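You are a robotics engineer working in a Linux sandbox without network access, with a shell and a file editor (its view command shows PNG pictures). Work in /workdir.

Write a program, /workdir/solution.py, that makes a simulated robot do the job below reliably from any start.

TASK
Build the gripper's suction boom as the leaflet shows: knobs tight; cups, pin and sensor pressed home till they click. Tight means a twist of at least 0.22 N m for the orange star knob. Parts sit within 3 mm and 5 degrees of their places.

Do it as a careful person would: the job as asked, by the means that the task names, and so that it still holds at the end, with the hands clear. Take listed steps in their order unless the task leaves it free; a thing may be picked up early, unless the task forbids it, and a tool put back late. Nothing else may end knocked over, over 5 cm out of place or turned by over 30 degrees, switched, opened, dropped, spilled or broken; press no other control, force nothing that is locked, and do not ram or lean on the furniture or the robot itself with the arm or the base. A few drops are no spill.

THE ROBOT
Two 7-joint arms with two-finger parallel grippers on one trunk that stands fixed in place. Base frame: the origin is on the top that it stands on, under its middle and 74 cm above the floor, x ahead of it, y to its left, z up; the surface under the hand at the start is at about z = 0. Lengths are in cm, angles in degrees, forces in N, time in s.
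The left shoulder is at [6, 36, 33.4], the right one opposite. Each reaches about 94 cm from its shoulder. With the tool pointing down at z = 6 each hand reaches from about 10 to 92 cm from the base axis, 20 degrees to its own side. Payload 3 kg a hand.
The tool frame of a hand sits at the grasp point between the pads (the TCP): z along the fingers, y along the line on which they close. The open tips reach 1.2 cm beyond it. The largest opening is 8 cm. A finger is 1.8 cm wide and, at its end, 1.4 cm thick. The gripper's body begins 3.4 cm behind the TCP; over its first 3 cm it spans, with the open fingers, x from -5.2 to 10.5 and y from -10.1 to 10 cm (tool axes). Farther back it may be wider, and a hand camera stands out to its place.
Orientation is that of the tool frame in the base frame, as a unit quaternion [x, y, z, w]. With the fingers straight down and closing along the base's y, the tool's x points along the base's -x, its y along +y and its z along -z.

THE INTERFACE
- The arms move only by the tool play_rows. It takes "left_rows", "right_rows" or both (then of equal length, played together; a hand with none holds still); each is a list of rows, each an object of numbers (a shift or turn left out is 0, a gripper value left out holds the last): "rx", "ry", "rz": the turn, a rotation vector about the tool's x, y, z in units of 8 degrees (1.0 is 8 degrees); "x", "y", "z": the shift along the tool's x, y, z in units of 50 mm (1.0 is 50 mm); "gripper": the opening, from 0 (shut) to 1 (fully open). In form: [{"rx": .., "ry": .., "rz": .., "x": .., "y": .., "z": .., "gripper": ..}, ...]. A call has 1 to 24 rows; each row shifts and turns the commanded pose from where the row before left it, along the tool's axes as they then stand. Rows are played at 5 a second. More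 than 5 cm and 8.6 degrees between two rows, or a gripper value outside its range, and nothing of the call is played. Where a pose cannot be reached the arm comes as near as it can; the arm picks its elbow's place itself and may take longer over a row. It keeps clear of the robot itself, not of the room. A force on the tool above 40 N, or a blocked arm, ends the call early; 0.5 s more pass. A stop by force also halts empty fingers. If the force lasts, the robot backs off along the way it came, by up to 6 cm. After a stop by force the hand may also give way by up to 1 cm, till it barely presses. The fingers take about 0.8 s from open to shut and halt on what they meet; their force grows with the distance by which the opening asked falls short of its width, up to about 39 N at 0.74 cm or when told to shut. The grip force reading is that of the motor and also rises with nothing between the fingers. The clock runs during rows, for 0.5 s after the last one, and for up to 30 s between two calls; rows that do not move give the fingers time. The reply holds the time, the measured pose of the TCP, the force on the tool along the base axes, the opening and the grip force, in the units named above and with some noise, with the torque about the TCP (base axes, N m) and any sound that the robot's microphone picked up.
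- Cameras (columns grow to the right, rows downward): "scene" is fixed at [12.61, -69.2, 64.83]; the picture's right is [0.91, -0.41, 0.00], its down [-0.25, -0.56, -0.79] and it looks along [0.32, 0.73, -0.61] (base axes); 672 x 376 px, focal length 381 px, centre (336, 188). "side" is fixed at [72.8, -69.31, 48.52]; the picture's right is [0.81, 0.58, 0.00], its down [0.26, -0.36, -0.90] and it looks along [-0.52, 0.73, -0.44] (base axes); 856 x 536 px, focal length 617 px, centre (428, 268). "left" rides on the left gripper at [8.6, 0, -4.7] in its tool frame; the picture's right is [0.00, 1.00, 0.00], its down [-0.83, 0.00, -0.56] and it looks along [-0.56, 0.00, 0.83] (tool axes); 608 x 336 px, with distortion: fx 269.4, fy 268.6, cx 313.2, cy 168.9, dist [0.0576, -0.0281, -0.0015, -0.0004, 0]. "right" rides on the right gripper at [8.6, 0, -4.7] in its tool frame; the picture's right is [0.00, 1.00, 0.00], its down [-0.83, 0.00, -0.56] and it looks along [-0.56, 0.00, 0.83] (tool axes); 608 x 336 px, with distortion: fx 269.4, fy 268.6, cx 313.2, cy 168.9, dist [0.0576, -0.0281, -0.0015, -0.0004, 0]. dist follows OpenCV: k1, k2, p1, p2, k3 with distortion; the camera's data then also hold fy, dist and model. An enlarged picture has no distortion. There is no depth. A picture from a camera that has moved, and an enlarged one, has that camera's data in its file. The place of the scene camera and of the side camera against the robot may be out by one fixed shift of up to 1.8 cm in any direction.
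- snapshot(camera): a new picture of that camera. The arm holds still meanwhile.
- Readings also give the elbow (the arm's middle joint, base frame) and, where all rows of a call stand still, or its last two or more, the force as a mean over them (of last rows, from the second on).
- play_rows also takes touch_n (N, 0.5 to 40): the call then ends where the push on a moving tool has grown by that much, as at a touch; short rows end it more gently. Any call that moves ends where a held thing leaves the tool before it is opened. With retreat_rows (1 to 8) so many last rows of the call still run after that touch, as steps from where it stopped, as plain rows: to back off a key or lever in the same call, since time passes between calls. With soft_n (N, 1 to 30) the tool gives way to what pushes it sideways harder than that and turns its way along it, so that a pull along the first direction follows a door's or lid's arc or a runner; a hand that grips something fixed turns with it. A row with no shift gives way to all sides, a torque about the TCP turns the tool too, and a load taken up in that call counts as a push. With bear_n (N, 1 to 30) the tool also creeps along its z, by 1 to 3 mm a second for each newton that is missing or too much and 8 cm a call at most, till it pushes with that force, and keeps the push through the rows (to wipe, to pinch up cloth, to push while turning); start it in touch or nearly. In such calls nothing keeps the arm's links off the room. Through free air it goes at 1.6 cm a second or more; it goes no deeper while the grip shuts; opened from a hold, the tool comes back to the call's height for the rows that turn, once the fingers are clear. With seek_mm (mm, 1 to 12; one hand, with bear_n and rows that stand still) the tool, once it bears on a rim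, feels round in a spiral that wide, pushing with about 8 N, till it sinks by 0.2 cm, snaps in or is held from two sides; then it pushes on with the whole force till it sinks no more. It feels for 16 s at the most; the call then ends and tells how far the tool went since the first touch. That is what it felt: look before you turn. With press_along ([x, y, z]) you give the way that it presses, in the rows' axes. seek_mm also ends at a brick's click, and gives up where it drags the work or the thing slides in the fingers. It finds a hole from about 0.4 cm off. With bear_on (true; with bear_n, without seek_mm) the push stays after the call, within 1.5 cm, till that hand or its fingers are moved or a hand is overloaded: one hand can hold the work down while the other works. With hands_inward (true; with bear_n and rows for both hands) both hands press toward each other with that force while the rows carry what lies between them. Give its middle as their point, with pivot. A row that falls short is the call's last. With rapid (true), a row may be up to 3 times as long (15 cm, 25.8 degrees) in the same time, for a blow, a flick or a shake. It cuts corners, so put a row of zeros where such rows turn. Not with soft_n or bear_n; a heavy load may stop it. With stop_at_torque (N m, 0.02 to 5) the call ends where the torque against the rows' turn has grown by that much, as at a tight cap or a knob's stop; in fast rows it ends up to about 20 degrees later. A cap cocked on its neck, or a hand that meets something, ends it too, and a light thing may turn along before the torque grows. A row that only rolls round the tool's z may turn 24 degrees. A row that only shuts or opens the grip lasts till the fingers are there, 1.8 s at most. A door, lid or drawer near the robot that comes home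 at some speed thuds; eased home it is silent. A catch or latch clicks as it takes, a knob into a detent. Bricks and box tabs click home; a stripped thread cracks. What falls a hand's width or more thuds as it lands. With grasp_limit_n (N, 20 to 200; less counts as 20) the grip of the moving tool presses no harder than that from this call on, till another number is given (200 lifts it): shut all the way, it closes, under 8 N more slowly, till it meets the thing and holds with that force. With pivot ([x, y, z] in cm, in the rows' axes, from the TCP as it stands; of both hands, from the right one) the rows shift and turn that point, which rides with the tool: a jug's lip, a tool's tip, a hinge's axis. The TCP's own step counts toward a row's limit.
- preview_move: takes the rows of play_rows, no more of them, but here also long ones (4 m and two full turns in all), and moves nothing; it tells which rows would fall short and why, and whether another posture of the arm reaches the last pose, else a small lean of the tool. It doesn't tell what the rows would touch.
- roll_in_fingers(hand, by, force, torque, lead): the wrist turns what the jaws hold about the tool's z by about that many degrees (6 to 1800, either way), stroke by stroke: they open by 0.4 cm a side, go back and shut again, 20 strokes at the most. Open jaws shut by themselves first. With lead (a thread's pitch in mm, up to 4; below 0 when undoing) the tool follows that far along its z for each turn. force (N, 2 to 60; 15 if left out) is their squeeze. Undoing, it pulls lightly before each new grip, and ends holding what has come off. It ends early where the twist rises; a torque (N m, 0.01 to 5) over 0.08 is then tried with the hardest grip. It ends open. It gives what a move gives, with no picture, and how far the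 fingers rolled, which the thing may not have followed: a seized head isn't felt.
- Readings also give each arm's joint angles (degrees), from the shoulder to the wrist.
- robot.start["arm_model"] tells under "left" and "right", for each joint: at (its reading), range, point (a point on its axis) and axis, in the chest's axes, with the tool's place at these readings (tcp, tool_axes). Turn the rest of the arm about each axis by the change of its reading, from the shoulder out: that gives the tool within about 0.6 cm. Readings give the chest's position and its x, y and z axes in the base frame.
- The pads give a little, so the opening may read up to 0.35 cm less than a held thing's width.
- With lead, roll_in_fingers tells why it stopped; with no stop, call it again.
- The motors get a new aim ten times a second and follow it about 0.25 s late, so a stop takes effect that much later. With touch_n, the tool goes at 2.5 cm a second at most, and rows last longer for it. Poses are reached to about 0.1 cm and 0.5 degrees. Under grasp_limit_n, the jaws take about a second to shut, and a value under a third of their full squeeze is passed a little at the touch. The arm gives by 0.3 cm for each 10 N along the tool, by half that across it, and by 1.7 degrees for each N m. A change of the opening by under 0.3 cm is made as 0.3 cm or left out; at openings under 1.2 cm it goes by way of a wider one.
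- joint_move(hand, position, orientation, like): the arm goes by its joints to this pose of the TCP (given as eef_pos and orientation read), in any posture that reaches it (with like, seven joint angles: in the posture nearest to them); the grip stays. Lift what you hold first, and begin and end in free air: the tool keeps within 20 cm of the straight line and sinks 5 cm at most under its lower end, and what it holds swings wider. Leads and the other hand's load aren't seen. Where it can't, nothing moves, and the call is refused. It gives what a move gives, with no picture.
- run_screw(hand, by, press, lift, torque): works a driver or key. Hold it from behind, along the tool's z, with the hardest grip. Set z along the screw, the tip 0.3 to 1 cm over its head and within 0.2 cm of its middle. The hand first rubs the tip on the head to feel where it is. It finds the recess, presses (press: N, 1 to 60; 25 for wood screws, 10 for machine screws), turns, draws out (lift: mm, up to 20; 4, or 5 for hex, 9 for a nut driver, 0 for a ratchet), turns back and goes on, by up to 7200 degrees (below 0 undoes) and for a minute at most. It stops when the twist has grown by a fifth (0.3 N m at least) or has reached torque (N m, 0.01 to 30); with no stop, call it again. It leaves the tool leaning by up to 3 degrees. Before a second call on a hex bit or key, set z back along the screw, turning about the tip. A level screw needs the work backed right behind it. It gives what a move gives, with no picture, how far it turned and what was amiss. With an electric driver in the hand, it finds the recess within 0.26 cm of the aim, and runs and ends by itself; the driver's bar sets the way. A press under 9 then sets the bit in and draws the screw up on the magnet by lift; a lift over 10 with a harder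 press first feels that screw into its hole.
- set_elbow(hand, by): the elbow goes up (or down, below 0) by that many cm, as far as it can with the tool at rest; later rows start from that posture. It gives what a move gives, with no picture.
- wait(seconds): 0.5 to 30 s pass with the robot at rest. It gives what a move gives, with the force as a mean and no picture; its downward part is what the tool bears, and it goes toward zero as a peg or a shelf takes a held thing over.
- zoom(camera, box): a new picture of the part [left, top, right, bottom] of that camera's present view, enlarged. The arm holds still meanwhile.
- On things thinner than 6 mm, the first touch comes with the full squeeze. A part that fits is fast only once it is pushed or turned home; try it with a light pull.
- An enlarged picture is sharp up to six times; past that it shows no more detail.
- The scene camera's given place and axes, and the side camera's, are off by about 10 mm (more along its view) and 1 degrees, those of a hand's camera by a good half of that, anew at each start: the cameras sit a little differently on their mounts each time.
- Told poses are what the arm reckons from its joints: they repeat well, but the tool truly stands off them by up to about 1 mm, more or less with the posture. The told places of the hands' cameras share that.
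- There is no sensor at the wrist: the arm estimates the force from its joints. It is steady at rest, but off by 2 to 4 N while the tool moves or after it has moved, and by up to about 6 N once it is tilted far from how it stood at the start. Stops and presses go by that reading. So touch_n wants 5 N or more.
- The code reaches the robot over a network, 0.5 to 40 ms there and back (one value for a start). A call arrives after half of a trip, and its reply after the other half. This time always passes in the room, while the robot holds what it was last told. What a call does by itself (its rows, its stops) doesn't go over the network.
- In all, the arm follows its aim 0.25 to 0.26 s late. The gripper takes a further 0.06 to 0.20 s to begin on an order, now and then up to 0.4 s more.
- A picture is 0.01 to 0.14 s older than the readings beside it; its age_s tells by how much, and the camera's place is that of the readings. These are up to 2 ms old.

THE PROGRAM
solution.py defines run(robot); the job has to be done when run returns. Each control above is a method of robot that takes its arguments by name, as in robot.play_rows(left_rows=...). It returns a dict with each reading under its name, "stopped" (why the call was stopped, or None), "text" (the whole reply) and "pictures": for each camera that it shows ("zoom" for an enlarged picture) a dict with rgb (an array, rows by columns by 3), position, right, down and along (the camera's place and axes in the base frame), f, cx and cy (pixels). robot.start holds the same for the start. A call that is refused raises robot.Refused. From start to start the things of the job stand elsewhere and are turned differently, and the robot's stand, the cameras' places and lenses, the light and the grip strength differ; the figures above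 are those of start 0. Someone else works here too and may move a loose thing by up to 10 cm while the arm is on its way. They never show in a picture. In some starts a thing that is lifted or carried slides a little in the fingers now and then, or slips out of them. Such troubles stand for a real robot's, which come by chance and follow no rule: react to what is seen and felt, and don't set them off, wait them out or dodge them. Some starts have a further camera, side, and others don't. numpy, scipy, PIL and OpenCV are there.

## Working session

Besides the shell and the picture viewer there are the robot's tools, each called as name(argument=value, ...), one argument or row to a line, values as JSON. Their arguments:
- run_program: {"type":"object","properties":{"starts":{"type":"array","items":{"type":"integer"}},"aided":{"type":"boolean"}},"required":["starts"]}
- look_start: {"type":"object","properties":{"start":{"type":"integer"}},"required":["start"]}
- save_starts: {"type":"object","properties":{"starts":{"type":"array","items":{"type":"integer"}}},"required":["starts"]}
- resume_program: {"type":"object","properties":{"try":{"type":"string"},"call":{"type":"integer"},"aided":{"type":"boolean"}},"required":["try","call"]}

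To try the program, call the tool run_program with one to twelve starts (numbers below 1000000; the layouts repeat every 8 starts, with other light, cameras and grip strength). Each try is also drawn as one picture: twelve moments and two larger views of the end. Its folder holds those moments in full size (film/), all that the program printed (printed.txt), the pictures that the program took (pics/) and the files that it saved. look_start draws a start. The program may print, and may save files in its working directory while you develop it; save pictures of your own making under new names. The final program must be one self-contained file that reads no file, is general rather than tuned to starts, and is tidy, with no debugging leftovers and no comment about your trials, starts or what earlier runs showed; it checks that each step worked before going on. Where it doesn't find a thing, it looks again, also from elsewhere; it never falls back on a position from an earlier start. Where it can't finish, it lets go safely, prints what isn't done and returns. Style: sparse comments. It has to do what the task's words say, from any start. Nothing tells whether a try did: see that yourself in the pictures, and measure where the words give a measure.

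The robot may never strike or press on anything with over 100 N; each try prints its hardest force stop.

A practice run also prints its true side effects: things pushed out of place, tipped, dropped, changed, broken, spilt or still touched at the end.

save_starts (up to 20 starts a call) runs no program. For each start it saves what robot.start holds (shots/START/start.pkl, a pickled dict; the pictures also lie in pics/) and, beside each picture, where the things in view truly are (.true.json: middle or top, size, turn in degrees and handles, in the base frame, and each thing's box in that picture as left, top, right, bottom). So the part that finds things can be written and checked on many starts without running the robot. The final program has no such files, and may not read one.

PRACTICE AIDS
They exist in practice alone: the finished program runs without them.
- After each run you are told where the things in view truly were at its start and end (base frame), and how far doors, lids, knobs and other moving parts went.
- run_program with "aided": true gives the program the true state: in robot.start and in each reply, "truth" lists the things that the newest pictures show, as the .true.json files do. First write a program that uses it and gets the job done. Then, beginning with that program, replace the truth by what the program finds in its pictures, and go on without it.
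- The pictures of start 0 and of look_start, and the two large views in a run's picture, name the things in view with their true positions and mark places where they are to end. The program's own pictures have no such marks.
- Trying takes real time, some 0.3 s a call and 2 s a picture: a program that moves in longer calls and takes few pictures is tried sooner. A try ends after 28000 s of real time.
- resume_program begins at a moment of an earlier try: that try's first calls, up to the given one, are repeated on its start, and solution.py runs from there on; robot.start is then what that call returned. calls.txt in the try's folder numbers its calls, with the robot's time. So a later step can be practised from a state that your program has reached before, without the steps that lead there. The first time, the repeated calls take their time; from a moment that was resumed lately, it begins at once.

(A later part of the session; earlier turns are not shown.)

run_program(
  starts=[118,119,120,121,122,123,124,125,126,127,128,129],
)

```text
start 118: the program ran to its end; ended at 2012 s after 1291 calls; force stops 0; side effects: none; picture: runs/060_start118/film.png
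truly, at the start (base frame, cm): black cup arm middle [17.4, 19.3, 3.7], turned -123.0 degrees; yellow stem spring middle [43.0, 18.6, 1.7], turned -92.0 degrees; black cup arm middle [30.5, 23.6, 3.7], turned -68.0 degrees; yellow stem spring middle [46.7, 27.1, 1.7], turned -101.0 degrees; black cup arm middle [31.8, 34.4, 3.7], turned -79.0 degrees; yellow stem spring middle [51.8, 28.9, 1.7], turned -115.0 degrees; red locator block middle [32.3, -33.4, 1.5], turned -88.0 degrees; blue bellows cup middle [43.0, -29.0, 2.9], turned -90.0 degrees; blue bellows cup middle [43.0, -37.0, 2.9], turned -90.0 degrees; blue bellows cup middle [43.0, -45.0, 2.9], turned -90.0 degrees; tall locating pin middle [26.0, -47.0, 5.6], turned -90.0 degrees; orange-tipped sensor middle [32.0, -47.0, 4.6], turned -90.0 degrees; orange star knob middle [34.1, -3.4, 1.2], turned -84.0 degrees; orange star knob middle [42.3, 6.7, 1.2], turned -87.0 degrees; orange star knob middle [39.9, -6.1, 1.2], turned -92.0 degrees; orange star knob middle [45.7, -5.9, 1.2], turned -115.0 degrees
truly, at the end (base frame, cm): black cup arm middle [32.3, -23.5, 8.9], turned -90.0 degrees; yellow stem spring middle [35.0, -23.5, 9.9], turned -122.0 degrees; black cup arm middle [32.3, 9.5, 8.9], turned -90.0 degrees; yellow stem spring middle [25.0, -12.5, 9.9], turned 172.0 degrees; black cup arm middle [27.7, -12.5, 8.9], turned 90.0 degrees; yellow stem spring middle [35.0, 9.4, 9.9], turned -130.0 degrees; red locator block middle [30.0, -1.5, 6.7], turned -90.0 degrees; blue bellows cup middle [35.0, -23.5, 13.7], turned -76.0 degrees; blue bellows cup middle [25.0, -12.5, 13.7], turned -45.0 degrees; blue bellows cup middle [35.0, 9.5, 13.7], turned -30.0 degrees; tall locating pin middle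 [25.1, -1.4, 12.2], turned 16.0 degrees; orange-tipped sensor middle [35.0, -1.5, 11.2], turned 15.0 degrees; orange star knob middle [30.0, 9.5, 9.4], turned -88.0 degrees; orange star knob middle [30.0, -12.5, 9.4], turned -147.0 degrees; orange star knob middle [30.0, -23.5, 9.4], turned -90.0 degrees; orange star knob middle [30.0, -1.5, 9.4], turned -14.0 degrees
The boom is built.

start 119: the program ran to its end; ended at 2237 s after 1444 calls; force stops 0; side effects: none; picture: runs/060_start119/film.png
truly, at the start (base frame, cm): black cup arm middle [21.7, 30.0, 3.7], turned -91.0 degrees; yellow stem spring middle [38.8, 27.3, 1.7], turned -87.0 degrees; black cup arm middle [25.1, 39.1, 3.7], turned -93.0 degrees; yellow stem spring middle [49.7, 36.0, 1.7], turned -117.0 degrees; black cup arm middle [31.6, 46.8, 3.7], turned -64.0 degrees; yellow stem spring middle [47.1, 30.4, 1.7], turned -76.0 degrees; red locator block middle [28.5, -27.2, 1.5], turned -68.0 degrees; blue bellows cup middle [43.0, -19.0, 2.9], turned -90.0 degrees; blue bellows cup middle [43.0, -27.0, 2.9], turned -90.0 degrees; blue bellows cup middle [43.0, -35.0, 2.9], turned -90.0 degrees; tall locating pin middle [26.0, -37.0, 5.6], turned -90.0 degrees; orange-tipped sensor middle [32.0, -37.0, 4.6], turned -90.0 degrees; orange star knob middle [42.2, 22.7, 1.2], turned -82.0 degrees; orange star knob middle [33.6, 14.2, 1.2], turned -71.0 degrees; orange star knob middle [36.4, 7.8, 1.2], turned -97.0 degrees; orange star knob middle [36.8, -7.4, 1.2], turned -116.0 degrees
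truly, at the end (base frame, cm): black cup arm middle [32.3, -13.5, 8.9], turned -90.0 degrees; yellow stem spring middle [35.1, -13.5, 9.9], turned -103.0 degrees; black cup arm middle [27.7, -2.5, 8.9], turned 90.0 degrees; yellow stem spring middle [35.0, 19.5, 9.9], turned -125.0 degrees; black cup arm middle [32.3, 19.5, 8.9], turned -90.0 degrees; yellow stem spring middle [25.0, -2.5, 9.9], turned -151.0 degrees; red locator block middle [30.0, 8.6, 6.7], turned -90.0 degrees; blue bellows cup middle [35.0, -13.5, 13.7], turned -126.0 degrees; blue bellows cup middle [25.0, -2.5, 13.7], turned -75.0 degrees; blue bellows cup middle [35.0, 19.5, 13.7], turned -30.0 degrees; tall locating pin middle [25.0, 8.6, 12.2], turned -75.0 degrees; orange-tipped sensor middle [35.0, 8.5, 11.2], turned 17.0 degrees; orange star knob middle [30.0, -13.5, 9.4], turned 85.0 degrees; orange star knob middle [30.0, -2.5, 9.4], turned 144.0 degrees; orange star knob middle [30.0, 19.5, 9.4], turned 145.0 degrees; orange star knob middle [30.0, 8.5, 9.4], turned -156.0 degrees
The boom is built.

start 120: the program ran to its end; ended at 1851 s after 1122 calls; force stops 0; side effects: none; picture: runs/060_start120/film.png
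truly, at the start (base frame, cm): black cup arm middle [29.5, 30.5, 3.7], turned -88.0 degrees; yellow stem spring middle [41.3, 29.7, 1.7], turned -90.0 degrees; black cup arm middle [29.9, 38.3, 3.7], turned -87.0 degrees; yellow stem spring middle [40.6, 36.3, 1.7], turned -73.0 degrees; black cup arm middle [40.3, 50.4, 3.7], turned -60.0 degrees; yellow stem spring middle [44.6, 39.7, 1.7], turned -78.0 degrees; red locator block middle [26.0, -28.3, 1.5], turned -91.0 degrees; blue bellows cup middle [43.0, -19.0, 2.9], turned -90.0 degrees; blue bellows cup middle [43.0, -27.0, 2.9], turned -90.0 degrees; blue bellows cup middle [43.0, -35.0, 2.9], turned -90.0 degrees; tall locating pin middle [26.0, -37.0, 5.6], turned -90.0 degrees; orange-tipped sensor middle [32.0, -37.0, 4.6], turned -90.0 degrees; orange star knob middle [45.7, 20.9, 1.2], turned -68.0 degrees; orange star knob middle [38.1, -1.1, 1.2], turned -70.0 degrees; orange star knob middle [38.9, 16.4, 1.2], turned -90.0 degrees; orange star knob middle [47.0, 9.4, 1.2], turned -112.0 degrees
truly, at the end (base frame, cm): black cup arm middle [32.3, -13.6, 8.9], turned -90.0 degrees; yellow stem spring middle [35.0, -13.6, 9.9], turned -120.0 degrees; black cup arm middle [27.7, -2.6, 8.9], turned 90.0 degrees; yellow stem spring middle [25.0, -2.5, 9.9], turned -162.0 degrees; black cup arm middle [32.3, 19.5, 8.9], turned -90.0 degrees; yellow stem spring middle [35.0, 19.5, 9.9], turned -108.0 degrees; red locator block middle [30.0, 8.5, 6.7], turned -90.0 degrees; blue bellows cup middle [35.0, -13.6, 13.7], turned -136.0 degrees; blue bellows cup middle [25.0, -2.6, 13.7], turned -75.0 degrees; blue bellows cup middle [35.0, 19.5, 13.7], turned -30.0 degrees; tall locating pin middle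 [25.1, 8.6, 12.3], turned -75.0 degrees; orange-tipped sensor middle [35.0, 8.5, 11.2], turned 16.0 degrees; orange star knob middle [30.0, -2.5, 9.4], turned -160.0 degrees; orange star knob middle [30.0, 19.5, 9.4], turned -99.0 degrees; orange star knob middle [30.0, 8.5, 9.4], turned -160.0 degrees; orange star knob middle [30.0, -13.5, 9.4], turned 72.0 degrees
The boom is built.

start 121: the program ran to its end; ended at 2131 s after 1539 calls; force stops 0; side effects: none; picture: runs/060_start121/film.png
truly, at the start (base frame, cm): black cup arm middle [26.8, 48.5, 3.7], turned -79.0 degrees; yellow stem spring middle [35.2, 40.4, 1.7], turned -66.0 degrees; black cup arm middle [12.0, 51.4, 3.7], turned -98.0 degrees; yellow stem spring middle [35.3, 46.1, 1.7], turned -71.0 degrees; black cup arm middle [20.0, 60.2, 3.7], turned -61.0 degrees; yellow stem spring middle [35.6, 60.6, 1.7], turned -94.0 degrees; red locator block middle [24.0, -10.5, 1.5], turned -114.0 degrees; blue bellows cup middle [38.0, -4.0, 2.9], turned -90.0 degrees; blue bellows cup middle [38.0, -12.0, 2.9], turned -90.0 degrees; blue bellows cup middle [38.0, -20.0, 2.9], turned -90.0 degrees; tall locating pin middle [21.0, -22.0, 5.6], turned -90.0 degrees; orange-tipped sensor middle [27.0, -22.0, 4.6], turned -90.0 degrees; orange star knob middle [39.1, 33.3, 1.2], turned -100.0 degrees; orange star knob middle [29.1, 15.1, 1.2], turned -127.0 degrees; orange star knob middle [32.4, 31.9, 1.2], turned -70.0 degrees; orange star knob middle [32.4, 5.7, 1.2], turned -121.0 degrees
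truly, at the end (base frame, cm): black cup arm middle [22.7, 12.5, 8.9], turned 91.0 degrees; yellow stem spring middle [30.1, 1.5, 9.9], turned 160.0 degrees; black cup arm middle [27.3, 1.5, 8.9], turned -90.0 degrees; yellow stem spring middle [19.9, 12.4, 9.9], turned -100.0 degrees; black cup arm middle [27.3, 34.5, 8.9], turned -90.0 degrees; yellow stem spring middle [30.1, 34.4, 9.9], turned -124.0 degrees; red locator block middle [25.0, 23.5, 6.7], turned -90.0 degrees; blue bellows cup middle [30.0, 1.5, 13.7], turned -120.0 degrees; blue bellows cup middle [20.0, 12.5, 13.7], turned -60.0 degrees; blue bellows cup middle [30.0, 34.5, 13.7], turned -45.0 degrees; tall locating pin middle [20.0, 23.5, 12.2], turned -135.0 degrees; orange-tipped sensor middle [30.0, 23.5, 11.2], turned 75.0 degrees; orange star knob middle [25.0, 1.5, 9.4], turned 29.0 degrees; orange star knob middle [25.0, 12.5, 9.4], turned 144.0 degrees; orange star knob middle [25.0, 34.5, 9.4], turned -143.0 degrees; orange star knob middle [25.0, 23.5, 9.4], turned 98.0 degrees
The boom is built.

start 122: the program ran to its end; ended at 2249 s after 1374 calls; force stops 0; side effects: none; picture: runs/060_start122/film.png
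truly, at the start (base frame, cm): black cup arm middle [29.2, 33.1, 3.7], turned -96.0 degrees; yellow stem spring middle [50.0, 24.2, 1.7], turned -117.0 degrees; black cup arm middle [24.5, 40.8, 3.7], turned -93.0 degrees; yellow stem spring middle [48.3, 33.0, 1.7], turned -63.0 degrees; black cup arm middle [34.3, 49.0, 3.7], turned -103.0 degrees; yellow stem spring middle [47.5, 42.1, 1.7], turned -62.0 degrees; red locator block middle [28.7, -28.5, 1.5], turned -85.0 degrees; blue bellows cup middle [43.0, -19.0, 2.9], turned -90.0 degrees; blue bellows cup middle [43.0, -27.0, 2.9], turned -90.0 degrees; blue bellows cup middle [43.0, -35.0, 2.9], turned -90.0 degrees; tall locating pin middle [26.0, -37.0, 5.6], turned -90.0 degrees; orange-tipped sensor middle [32.0, -37.0, 4.6], turned -90.0 degrees; orange star knob middle [36.7, 9.4, 1.2], turned -123.0 degrees; orange star knob middle [44.0, 12.4, 1.2], turned -106.0 degrees; orange star knob middle [38.8, 0.6, 1.2], turned -110.0 degrees; orange star knob middle [36.6, -7.3, 1.2], turned -126.0 degrees
truly, at the end (base frame, cm): black cup arm middle [27.7, -2.5, 8.9], turned 89.0 degrees; yellow stem spring middle [35.0, -13.6, 9.9], turned 138.0 degrees; black cup arm middle [32.3, -13.5, 8.9], turned -91.0 degrees; yellow stem spring middle [35.0, 19.4, 9.9], turned -64.0 degrees; black cup arm middle [32.3, 19.5, 8.9], turned -90.0 degrees; yellow stem spring middle [25.0, -2.5, 9.9], turned -167.0 degrees; red locator block middle [30.0, 8.5, 6.7], turned -90.0 degrees; blue bellows cup middle [35.0, -13.5, 13.7], turned -136.0 degrees; blue bellows cup middle [25.0, -2.5, 13.7], turned -75.0 degrees; blue bellows cup middle [35.0, 19.4, 13.7], turned -30.0 degrees; tall locating pin middle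 [25.0, 8.5, 12.2], turned -77.0 degrees; orange-tipped sensor middle [35.0, 8.5, 11.2], turned 16.0 degrees; orange star knob middle [30.0, -2.5, 9.4], turned 87.0 degrees; orange star knob middle [30.0, 8.5, 9.4], turned -32.0 degrees; orange star knob middle [30.0, -13.5, 9.4], turned 87.0 degrees; orange star knob middle [30.0, 19.5, 9.4], turned -153.0 degrees
The boom is built.

start 123: the program ran to its end; ended at 1905 s after 1157 calls; force stops 0; side effects: none; picture: runs/060_start123/film.png
truly, at the start (base frame, cm): black cup arm middle [30.4, 40.5, 3.7], turned -93.0 degrees; yellow stem spring middle [46.1, 37.7, 1.7], turned -50.0 degrees; black cup arm middle [25.5, 50.2, 3.7], turned -94.0 degrees; yellow stem spring middle [34.1, 46.9, 1.7], turned -63.0 degrees; black cup arm middle [31.4, 58.1, 3.7], turned -64.0 degrees; yellow stem spring middle [40.6, 54.6, 1.7], turned -107.0 degrees; red locator block middle [15.3, -15.1, 1.5], turned -105.0 degrees; blue bellows cup middle [43.0, -9.0, 2.9], turned -90.0 degrees; blue bellows cup middle [43.0, -17.0, 2.9], turned -90.0 degrees; blue bellows cup middle [43.0, -25.0, 2.9], turned -90.0 degrees; tall locating pin middle [26.0, -27.0, 5.6], turned -90.0 degrees; orange-tipped sensor middle [32.0, -27.0, 4.6], turned -90.0 degrees; orange star knob middle [35.3, 24.3, 1.2], turned -90.0 degrees; orange star knob middle [42.5, 26.4, 1.2], turned -52.0 degrees; orange star knob middle [45.8, 20.2, 1.2], turned -69.0 degrees; orange star knob middle [46.4, 10.3, 1.2], turned -108.0 degrees
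truly, at the end (base frame, cm): black cup arm middle [32.3, -3.6, 8.9], turned -90.0 degrees; yellow stem spring middle [25.0, 7.6, 9.9], turned -156.0 degrees; black cup arm middle [27.7, 7.5, 8.9], turned 90.0 degrees; yellow stem spring middle [34.9, -3.5, 9.9], turned 146.0 degrees; black cup arm middle [32.3, 29.4, 8.9], turned -90.0 degrees; yellow stem spring middle [35.0, 29.4, 9.9], turned -138.0 degrees; red locator block middle [30.0, 18.6, 6.7], turned -90.0 degrees; blue bellows cup middle [35.0, -3.6, 13.7], turned -135.0 degrees; blue bellows cup middle [25.0, 7.5, 13.7], turned -105.0 degrees; blue bellows cup middle [35.0, 29.4, 13.7], turned -74.0 degrees; tall locating pin middle [25.0, 18.6, 12.2], turned -119.0 degrees; orange-tipped sensor middle [35.0, 18.6, 11.2], turned -15.0 degrees; orange star knob middle [30.0, 18.5, 9.4], turned -138.0 degrees; orange star knob middle [30.0, 7.5, 9.4], turned -96.0 degrees; orange star knob middle [30.0, -3.5, 9.4], turned 94.0 degrees; orange star knob middle [30.0, 29.5, 9.4], turned 25.0 degrees
The boom is built.

start 124: the program ran to its end; ended at 2640 s after 1622 calls; force stops 0; side effects: none; picture: runs/060_start124/film.png
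truly, at the start (base frame, cm): black cup arm middle [25.9, 38.2, 3.7], turned -96.0 degrees; yellow stem spring middle [42.8, 29.1, 1.7], turned -74.0 degrees; black cup arm middle [29.2, 44.0, 3.7], turned -90.0 degrees; yellow stem spring middle [35.6, 35.2, 1.7], turned -80.0 degrees; black cup arm middle [19.2, 49.9, 3.7], turned -97.0 degrees; yellow stem spring middle [40.9, 38.5, 1.7], turned -127.0 degrees; red locator block middle [26.1, -22.2, 1.5], turned -111.0 degrees; blue bellows cup middle [43.0, -14.0, 2.9], turned -90.0 degrees; blue bellows cup middle [43.0, -22.0, 2.9], turned -90.0 degrees; blue bellows cup middle [43.0, -30.0, 2.9], turned -90.0 degrees; tall locating pin middle [26.0, -32.0, 5.6], turned -90.0 degrees; orange-tipped sensor middle [32.0, -32.0, 4.6], turned -90.0 degrees; orange star knob middle [38.1, 16.6, 1.2], turned -110.0 degrees; orange star knob middle [38.8, 5.2, 1.2], turned -73.0 degrees; orange star knob middle [41.2, 22.8, 1.2], turned -118.0 degrees; orange star knob middle [33.9, -1.9, 1.2], turned -117.0 degrees
truly, at the end (base frame, cm): black cup arm middle [27.7, 2.6, 8.9], turned 90.0 degrees; yellow stem spring middle [25.0, 2.5, 9.9], turned 151.0 degrees; black cup arm middle [32.3, 24.4, 8.9], turned -90.0 degrees; yellow stem spring middle [35.1, -8.6, 9.9], turned 109.0 degrees; black cup arm middle [32.3, -8.5, 8.9], turned -90.0 degrees; yellow stem spring middle [35.0, 24.4, 9.9], turned -143.0 degrees; red locator block middle [30.0, 13.5, 6.7], turned -90.0 degrees; blue bellows cup middle [35.0, -8.6, 13.7], turned -135.0 degrees; blue bellows cup middle [25.0, 2.6, 13.7], turned -75.0 degrees; blue bellows cup middle [35.0, 24.4, 13.7], turned -45.0 degrees; tall locating pin middle [25.1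, 13.4, 12.2], turned -179.0 degrees; orange-tipped sensor middle [35.0, 13.5, 11.2], turned -16.0 degrees; orange star knob middle [30.0, 2.5, 9.4], turned 132.0 degrees; orange star knob middle [30.0, -8.5, 9.4], turned -153.0 degrees; orange star knob middle [30.0, 13.5, 9.4], turned -92.0 degrees; orange star knob middle [30.0, 24.5, 9.4], turned -94.0 degrees
The boom is built.

start 125: the program ran to its end; ended at 2300 s after 1327 calls; force stops 0; side effects: none; picture: runs/060_start125/film.png
truly, at the start (base frame, cm): black cup arm middle [17.7, 21.8, 3.7], turned -59.0 degrees; yellow stem spring middle [39.2, 21.0, 1.7], turned -70.0 degrees; black cup arm middle [30.6, 22.5, 3.7], turned -90.0 degrees; yellow stem spring middle [45.6, 18.6, 1.7], turned -88.0 degrees; black cup arm middle [35.7, 40.3, 3.7], turned -96.0 degrees; yellow stem spring middle [32.1, 34.8, 1.7], turned -59.0 degrees; red locator block middle [28.1, -38.5, 1.5], turned -96.0 degrees; blue bellows cup middle [43.0, -29.0, 2.9], turned -90.0 degrees; blue bellows cup middle [43.0, -37.0, 2.9], turned -90.0 degrees; blue bellows cup middle [43.0, -45.0, 2.9], turned -90.0 degrees; tall locating pin middle [26.0, -47.0, 5.6], turned -90.0 degrees; orange-tipped sensor middle [32.0, -47.0, 4.6], turned -90.0 degrees; orange star knob middle [41.5, 12.4, 1.2], turned -113.0 degrees; orange star knob middle [37.1, -4.5, 1.2], turned -93.0 degrees; orange star knob middle [43.2, 2.2, 1.2], turned -56.0 degrees; orange star knob middle [43.5, -9.4, 1.2], turned -110.0 degrees
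truly, at the end (base frame, cm): black cup arm middle [32.3, -23.6, 8.9], turned -90.0 degrees; yellow stem spring middle [35.0, 9.5, 9.9], turned -25.0 degrees; black cup arm middle [27.7, -12.6, 8.9], turned 90.0 degrees; yellow stem spring middle [25.0, -12.7, 9.9], turned 166.0 degrees; black cup arm middle [32.3, 9.6, 8.9], turned -90.0 degrees; yellow stem spring middle [34.9, -23.6, 9.9], turned 153.0 degrees; red locator block middle [30.0, -1.5, 6.7], turned -90.0 degrees; blue bellows cup middle [35.0, -23.6, 13.7], turned -76.0 degrees; blue bellows cup middle [25.0, -12.6, 13.7], turned -45.0 degrees; blue bellows cup middle [35.0, 9.5, 13.7], turned -30.0 degrees; tall locating pin middle [25.0, -1.5, 12.2], turned 15.0 degrees; orange-tipped sensor middle [35.0, -1.6, 11.2], turned 13.0 degrees; orange star knob middle [30.0, -23.5, 9.4], turned -133.0 degrees; orange star knob middle [30.0, -1.5, 9.4], turned -13.0 degrees; orange star knob middle [30.0, -12.5, 9.4], turned -88.0 degrees; orange star knob middle [30.0, 9.5, 9.4], turned -149.0 degrees
The boom is built.

start 126: the program ran to its end; ended at 2000 s after 1211 calls; force stops 2, the hardest at 45 N; side effects: none; picture: runs/060_start126/film.png
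truly, at the start (base frame, cm): black cup arm middle [17.4, 19.3, 3.7], turned -123.0 degrees; yellow stem spring middle [43.0, 18.6, 1.7], turned -92.0 degrees; black cup arm middle [30.5, 23.6, 3.7], turned -68.0 degrees; yellow stem spring middle [46.7, 27.1, 1.7], turned -101.0 degrees; black cup arm middle [31.8, 34.4, 3.7], turned -79.0 degrees; yellow stem spring middle [51.8, 28.9, 1.7], turned -115.0 degrees; red locator block middle [32.3, -33.4, 1.5], turned -88.0 degrees; blue bellows cup middle [43.0, -29.0, 2.9], turned -90.0 degrees; blue bellows cup middle [43.0, -37.0, 2.9], turned -90.0 degrees; blue bellows cup middle [43.0, -45.0, 2.9], turned -90.0 degrees; tall locating pin middle [26.0, -47.0, 5.6], turned -90.0 degrees; orange-tipped sensor middle [32.0, -47.0, 4.6], turned -90.0 degrees; orange star knob middle [34.1, -3.4, 1.2], turned -84.0 degrees; orange star knob middle [42.3, 6.7, 1.2], turned -87.0 degrees; orange star knob middle [39.9, -6.1, 1.2], turned -92.0 degrees; orange star knob middle [45.7, -5.9, 1.2], turned -115.0 degrees
truly, at the end (base frame, cm): black cup arm middle [32.3, -23.5, 8.9], turned -90.0 degrees; yellow stem spring middle [35.0, -23.5, 9.9], turned -123.0 degrees; black cup arm middle [32.3, 9.6, 8.9], turned -90.0 degrees; yellow stem spring middle [25.0, -12.5, 9.9], turned -178.0 degrees; black cup arm middle [27.7, -12.5, 8.9], turned 90.0 degrees; yellow stem spring middle [35.0, 9.5, 9.9], turned -128.0 degrees; red locator block middle [30.0, -1.5, 6.7], turned -90.0 degrees; blue bellows cup middle [35.0, -23.5, 13.7], turned -76.0 degrees; blue bellows cup middle [25.0, -12.5, 13.7], turned -45.0 degrees; blue bellows cup middle [35.0, 9.6, 13.7], turned -30.0 degrees; tall locating pin middle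 [25.1, -1.6, 12.2], turned 14.0 degrees; orange-tipped sensor middle [35.0, -1.5, 11.2], turned 13.0 degrees; orange star knob middle [30.0, 9.5, 9.4], turned -95.0 degrees; orange star knob middle [30.0, -12.5, 9.4], turned -147.0 degrees; orange star knob middle [30.0, -23.5, 9.4], turned -98.0 degrees; orange star knob middle [30.0, -1.5, 9.4], turned -32.0 degrees
The boom is built.

start 127: the program ran to its end; ended at 2166 s after 1384 calls; force stops 0; side effects: none; picture: runs/060_start127/film.png
truly, at the start (base frame, cm): black cup arm middle [21.7, 30.0, 3.7], turned -91.0 degrees; yellow stem spring middle [38.8, 27.3, 1.7], turned -87.0 degrees; black cup arm middle [25.1, 39.1, 3.7], turned -93.0 degrees; yellow stem spring middle [49.7, 36.0, 1.7], turned -117.0 degrees; black cup arm middle [31.6, 46.8, 3.7], turned -64.0 degrees; yellow stem spring middle [47.1, 30.5, 1.7], turned -76.0 degrees; red locator block middle [28.5, -27.2, 1.5], turned -68.0 degrees; blue bellows cup middle [43.0, -19.0, 2.9], turned -90.0 degrees; blue bellows cup middle [43.0, -27.0, 2.9], turned -90.0 degrees; blue bellows cup middle [43.0, -35.0, 2.9], turned -90.0 degrees; tall locating pin middle [26.0, -37.0, 5.6], turned -90.0 degrees; orange-tipped sensor middle [32.0, -37.0, 4.6], turned -90.0 degrees; orange star knob middle [42.2, 22.7, 1.2], turned -82.0 degrees; orange star knob middle [33.6, 14.2, 1.2], turned -71.0 degrees; orange star knob middle [36.4, 7.8, 1.2], turned -97.0 degrees; orange star knob middle [36.8, -7.4, 1.2], turned -116.0 degrees
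truly, at the end (base frame, cm): black cup arm middle [32.3, -13.6, 8.9], turned -90.0 degrees; yellow stem spring middle [35.0, -13.6, 9.9], turned -102.0 degrees; black cup arm middle [27.7, -2.4, 8.9], turned 90.0 degrees; yellow stem spring middle [35.0, 19.5, 9.9], turned -125.0 degrees; black cup arm middle [32.3, 19.5, 8.9], turned -90.0 degrees; yellow stem spring middle [25.0, -2.4, 9.9], turned -151.0 degrees; red locator block middle [30.0, 8.5, 6.7], turned -90.0 degrees; blue bellows cup middle [35.0, -13.6, 13.7], turned -149.0 degrees; blue bellows cup middle [25.0, -2.4, 13.7], turned -75.0 degrees; blue bellows cup middle [35.0, 19.5, 13.7], turned -30.0 degrees; tall locating pin middle [25.0, 8.5, 12.2], turned -76.0 degrees; orange-tipped sensor middle [35.0, 8.4, 11.2], turned 16.0 degrees; orange star knob middle [30.0, -13.5, 9.4], turned 101.0 degrees; orange star knob middle [30.0, -2.5, 9.4], turned 128.0 degrees; orange star knob middle [30.0, 19.5, 9.4], turned 146.0 degrees; orange star knob middle [30.0, 8.5, 9.4], turned -34.0 degrees
Not done: the knob on stud 3 was not felt to come tight

start 128: the program ran to its end; ended at 1865 s after 1177 calls; force stops 0; side effects: none; picture: runs/060_start128/film.png
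truly, at the start (base frame, cm): black cup arm middle [29.5, 30.5, 3.7], turned -88.0 degrees; yellow stem spring middle [41.3, 29.7, 1.7], turned -90.0 degrees; black cup arm middle [29.9, 38.3, 3.7], turned -87.0 degrees; yellow stem spring middle [40.6, 36.3, 1.7], turned -73.0 degrees; black cup arm middle [40.3, 50.4, 3.7], turned -60.0 degrees; yellow stem spring middle [44.6, 39.7, 1.7], turned -78.0 degrees; red locator block middle [26.0, -28.3, 1.5], turned -91.0 degrees; blue bellows cup middle [43.0, -19.0, 2.9], turned -90.0 degrees; blue bellows cup middle [43.0, -27.0, 2.9], turned -90.0 degrees; blue bellows cup middle [43.0, -35.0, 2.9], turned -90.0 degrees; tall locating pin middle [26.0, -37.0, 5.6], turned -90.0 degrees; orange-tipped sensor middle [32.0, -37.0, 4.6], turned -90.0 degrees; orange star knob middle [45.7, 20.9, 1.2], turned -68.0 degrees; orange star knob middle [38.1, -1.1, 1.2], turned -70.0 degrees; orange star knob middle [38.9, 16.4, 1.2], turned -90.0 degrees; orange star knob middle [47.0, 9.4, 1.2], turned -112.0 degrees
truly, at the end (base frame, cm): black cup arm middle [32.3, -13.5, 8.9], turned -90.0 degrees; yellow stem spring middle [35.1, -13.5, 9.9], turned -120.0 degrees; black cup arm middle [27.7, -2.6, 8.9], turned 90.0 degrees; yellow stem spring middle [25.0, -2.5, 9.9], turned -162.0 degrees; black cup arm middle [32.3, 19.5, 8.9], turned -90.0 degrees; yellow stem spring middle [35.1, 19.5, 9.9], turned -108.0 degrees; red locator block middle [30.0, 8.5, 6.7], turned -90.0 degrees; blue bellows cup middle [35.0, -13.5, 13.7], turned -135.0 degrees; blue bellows cup middle [25.0, -2.6, 13.7], turned -75.0 degrees; blue bellows cup middle [35.0, 19.5, 13.7], turned -30.0 degrees; tall locating pin middle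 [25.0, 8.5, 12.2], turned -76.0 degrees; orange-tipped sensor middle [35.0, 8.5, 11.2], turned 16.0 degrees; orange star knob middle [30.0, -2.5, 9.4], turned -155.0 degrees; orange star knob middle [30.0, 19.5, 9.4], turned -95.0 degrees; orange star knob middle [30.0, 8.5, 9.4], turned -154.0 degrees; orange star knob middle [30.0, -13.5, 9.4], turned 75.0 degrees
The boom is built.

start 129: the program ran to its end; ended at 2509 s after 1813 calls; force stops 0; side effects: none; picture: runs/060_start129/film.png
truly, at the start (base frame, cm): black cup arm middle [26.8, 48.5, 3.7], turned -79.0 degrees; yellow stem spring middle [35.2, 40.4, 1.7], turned -66.0 degrees; black cup arm middle [12.0, 51.4, 3.7], turned -98.0 degrees; yellow stem spring middle [35.3, 46.1, 1.7], turned -71.0 degrees; black cup arm middle [20.0, 60.3, 3.7], turned -61.0 degrees; yellow stem spring middle [35.6, 60.7, 1.7], turned -94.0 degrees; red locator block middle [24.0, -10.5, 1.5], turned -114.0 degrees; blue bellows cup middle [38.0, -4.0, 2.9], turned -90.0 degrees; blue bellows cup middle [38.0, -12.0, 2.9], turned -90.0 degrees; blue bellows cup middle [38.0, -20.0, 2.9], turned -90.0 degrees; tall locating pin middle [21.0, -22.0, 5.6], turned -90.0 degrees; orange-tipped sensor middle [27.0, -22.0, 4.6], turned -90.0 degrees; orange star knob middle [39.1, 33.3, 1.2], turned -100.0 degrees; orange star knob middle [29.1, 15.1, 1.2], turned -127.0 degrees; orange star knob middle [32.4, 31.9, 1.2], turned -70.0 degrees; orange star knob middle [32.4, 5.8, 1.2], turned -121.0 degrees
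truly, at the end (base frame, cm): black cup arm middle [22.7, 12.6, 8.9], turned 90.0 degrees; yellow stem spring middle [30.0, 1.5, 9.9], turned 161.0 degrees; black cup arm middle [27.3, 1.5, 8.9], turned -90.0 degrees; yellow stem spring middle [20.0, 12.6, 9.9], turned -130.0 degrees; black cup arm middle [27.3, 34.6, 8.9], turned -90.0 degrees; yellow stem spring middle [30.1, 34.6, 9.9], turned -124.0 degrees; red locator block middle [25.0, 23.5, 6.7], turned -90.0 degrees; blue bellows cup middle [30.0, 1.5, 13.7], turned -120.0 degrees; blue bellows cup middle [20.0, 12.5, 13.7], turned -60.0 degrees; blue bellows cup middle [30.0, 34.6, 13.7], turned -44.0 degrees; tall locating pin middle [20.0, 23.5, 12.2], turned -135.0 degrees; orange-tipped sensor middle [30.0, 23.5, 11.2], turned 76.0 degrees; orange star knob middle [25.0, 1.5, 9.4], turned 146.0 degrees; orange star knob middle [25.0, 34.5, 9.4], turned 173.0 degrees; orange star knob middle [25.0, 12.5, 9.4], turned -103.0 degrees; orange star knob middle [25.0, 23.5, 9.4], turned 100.0 degrees
The boom is built.
```

```bash
cd /workdir; mkdir -p dev_ctx17 && cp dev/p*.py dev_ctx17/; grep -n "TIGHT\|ASKANCE\|TROUBLE\|PLAN knob\|ELBOW\|LOOSEN" runs/060_start127/log.txt | cut -c1-220; echo; grep -n "force\|blocked" runs/060_start126/log.txt | cut -c1-260
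```

```text
129:188 218 PLAN knob left stage 3.51 [  0.     2.3    2.97   0.   -45.     0.     0.     0.  ] carry 0 lean 45 45 [0. 0. 1.] [ 43.99   4.98   0.   -90.     0.  ]
153:212 250 PLAN knob left stage 2.97 [  0.     2.8    2.97 180.    12.     0.     0.     0.5 ] carry 0 lean 12 12 [0. 0. 1.] [41.99 -5.02  0.   30.    0.  ]
177:236 284 PLAN knob left stage 4.91 [  0.     2.3    3.18 310.   -24.     0.     0.     0.67] carry 0 lean 24 24 [ 0.41 -0.01  0.91] [37.99 36.98  0.   20.    0.  ]
443:490 670 PLAN knob right mount 1.63 [  0.     2.3    2.97 240.     0.     0.   120.     0.4 ] mount 0 lean 0 0 [0. 0. 1.] [30.05 19.49  8.2  -0.1   0.  ]
563:590 869 TIGHT 1896.0275203608899 0.3400000000000003
583:610 898 PLAN knob left mount 0.35 [  0.     2.3    2.97 180.     0.     0.   180.     0.  ] mount 0 lean 0 0 [0. 0. 1.] [ 30.02   8.43   8.2  179.62   0.  ]
673:686 1077 TIGHT 1896.1264944237128 0.3400000000000003
690:702 1093 PLAN knob left mount 1.81 [  0.     2.3    2.97 240.     0.     0.    60.     1.4 ] mount 0 lean 0 0 [0. 0. 1.] [30.01 -2.47  8.2  -0.06  0.  ]
892:866 1378 ASKANCE 3.13 52.380952380952394
901:873 1389 ASKANCE 3.13 7.619047619047606
905:876 1392 ASKANCE 3.26 51.904761904761905
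914:883 1404 ASKANCE 3.11 6.666666666666653
918:886 1407 ASKANCE 3.24 52.38095238095235
927:893 1419 ASKANCE 3.11 6.666666666666653
931:896 1423 ASKANCE 3.22 53.80952380952379
940:903 1434 ASKANCE 3.11 6.666666666666653
944:906 1438 ASKANCE 3.24 52.38095238095235
953:913 1449 ASKANCE 3.11 6.666666666666653
957:916 1453 ASKANCE 3.22 53.80952380952379
966:923 1464 ASKANCE 3.11 6.666666666666653
985:942 1492 PLAN knob right mount 2.74 [  0.     2.3    2.97 120.     0.     0.    60.     1.4 ] mount 0 lean 0 0 [0. 0. 1.] [ 30.01 -13.63   8.2  -59.6    0.  ]
1019:969 1527 TROUBLE the knob has tipped in the fingers
1052:1003 1583 PLAN knob left mount 3.72 [  0.     2.3    2.97 300.   -12.     0.   120.     1.6 ] mount 0 lean 12 12 [0. 0. 1.] [ 29.99 -13.6    8.2  -44.52   0.  ]
1166:1098 1782 TIGHT 1895.8057131990022 0.3400000000000003

247:269 394    r 10 {'bear_n': 9, 'bear_on': True} [33.93, -32.74, 4.42] yaw -58 lean 12 F [-0.1, -0.4, 0.8] Tz -0.03 op 0.37 0.1 E [ 18 -34  64] sw 4 q3 5 stopped in row 3 (right hand): the force on the tool passed its limit at 40 N (the readings are from aft
248:270 394    r 24 {'bear_n': 9, 'bear_on': True} [33.92, -32.78, 4.54] yaw -58 lean 12 F [1.0, -0.3, -1.2] Tz -0.08 op 0.37 0.1 E [ 18 -34  64] sw 4 q3 5 stopped in row 2 (right hand): the force on the tool passed its limit at 45 N (the readings are from aft
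```

```bash
cd /workdir && cat dev/ev.sh; for d in runs/060_*; do echo "$d $(grep -c TROUBLE $d/log.txt) troubles, $(grep -c LOOSEN $d/log.txt) loosen, $(grep -c 'ELBOW GUARD' $d/log.txt) guard, $(grep -c ' SWING' $d/log.txt) swings, $(grep -c TIGHT $d/log.txt) tight, $(grep -c thud $d/log.txt) thud"; grep TROUBLE $d/log.txt | cut -c1-130 | sed 's/^/      /'; done
```

```text
# usage: ev.sh RUNNO -> troubles of each start
for d in /workdir/runs/$1_start*; do echo "== $(basename $d) swings $(grep -c SWING $d/log.txt) elbow $(grep -o '^[0-9]* [0-9]*    l .* E \[[^]]*\]' $d/log.txt | sed 's/.*E \[ *//; s/\]//' | awk '{if($2>m)m=$2}END{print m}') $(grep END $d/log.txt)"
grep "TROUBLE\|REFUSED\|GUARD\|NO ROUTE\|ENTER\|GONE\|SWEEP\|passed its limit\|blocked\|leant\|Error" $d/log.txt | sed 's/the [a-z]* hand was stopped: stopped in row [0-9]* ([a-z]* hand): the held thing left the tool.*/DROP/; s/yaw .*stopped in row//' | cut -c1-${2:-110} | head -${3:-14}; done
runs/060_start118 1 troubles, 0 loosen, 0 guard, 14 swings, 4 tight, 0 thud
      1022 1650 TROUBLE the spring was not gripped
runs/060_start119 2 troubles, 0 loosen, 0 guard, 15 swings, 4 tight, 1 thud
      149 156 TROUBLE something has been moved
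      673 983 TROUBLE the right hand was stopped: stopped in row 6 (right hand): the held thing left the tool; the commanded pose is now
runs/060_start120 0 troubles, 0 loosen, 0 guard, 7 swings, 4 tight, 0 thud
runs/060_start121 0 troubles, 2 loosen, 0 guard, 23 swings, 4 tight, 0 thud
runs/060_start122 2 troubles, 0 loosen, 0 guard, 8 swings, 4 tight, 1 thud
      680 1174 TROUBLE the left hand was stopped: stopped in row 9 (left hand): the held thing left the tool; the commanded pose is now 
      846 1443 TROUBLE the right hand was stopped: stopped in row 8 (right hand): the held thing left the tool; the commanded pose is no
runs/060_start123 0 troubles, 0 loosen, 0 guard, 12 swings, 4 tight, 0 thud
runs/060_start124 7 troubles, 0 loosen, 0 guard, 25 swings, 4 tight, 0 thud
      100 161 TROUBLE the left hand was stopped: stopped in row 14 (left hand): the held thing left the tool; the commanded pose is now 
      154 231 TROUBLE the left hand was stopped: stopped in row 14 (left hand): the held thing left the tool; the commanded pose is now 
      179 281 TROUBLE the knob was not gripped
      737 1290 TROUBLE the knob has tipped in the fingers
      793 1387 TROUBLE the knob has tipped in the fingers
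      845 1479 TROUBLE the knob has tipped in the fingers
      1308 2247 TROUBLE the left hand was stopped: stopped in row 4 (left hand): the held thing left the tool; the commanded pose is now
runs/060_start125 2 troubles, 1 loosen, 0 guard, 22 swings, 4 tight, 1 thud
      284 473 TROUBLE the right hand was stopped: stopped in row 20 (right hand): the held thing left the tool; the commanded pose is no
      398 676 TROUBLE the left hand was stopped: stopped in row 4 (left hand): the held thing left the tool; the commanded pose is now t
runs/060_start126 0 troubles, 0 loosen, 0 guard, 10 swings, 4 tight, 0 thud
runs/060_start127 1 troubles, 0 loosen, 0 guard, 22 swings, 3 tight, 0 thud
      969 1527 TROUBLE the knob has tipped in the fingers
runs/060_start128 0 troubles, 0 loosen, 0 guard, 10 swings, 4 tight, 0 thud
runs/060_start129 2 troubles, 2 loosen, 0 guard, 39 swings, 4 tight, 1 thud
      964 1205 TROUBLE the knob has been moved
      1181 1557 TROUBLE the left hand was stopped: stopped in row 12 (left hand): the held thing left the tool; the commanded pose is no
```

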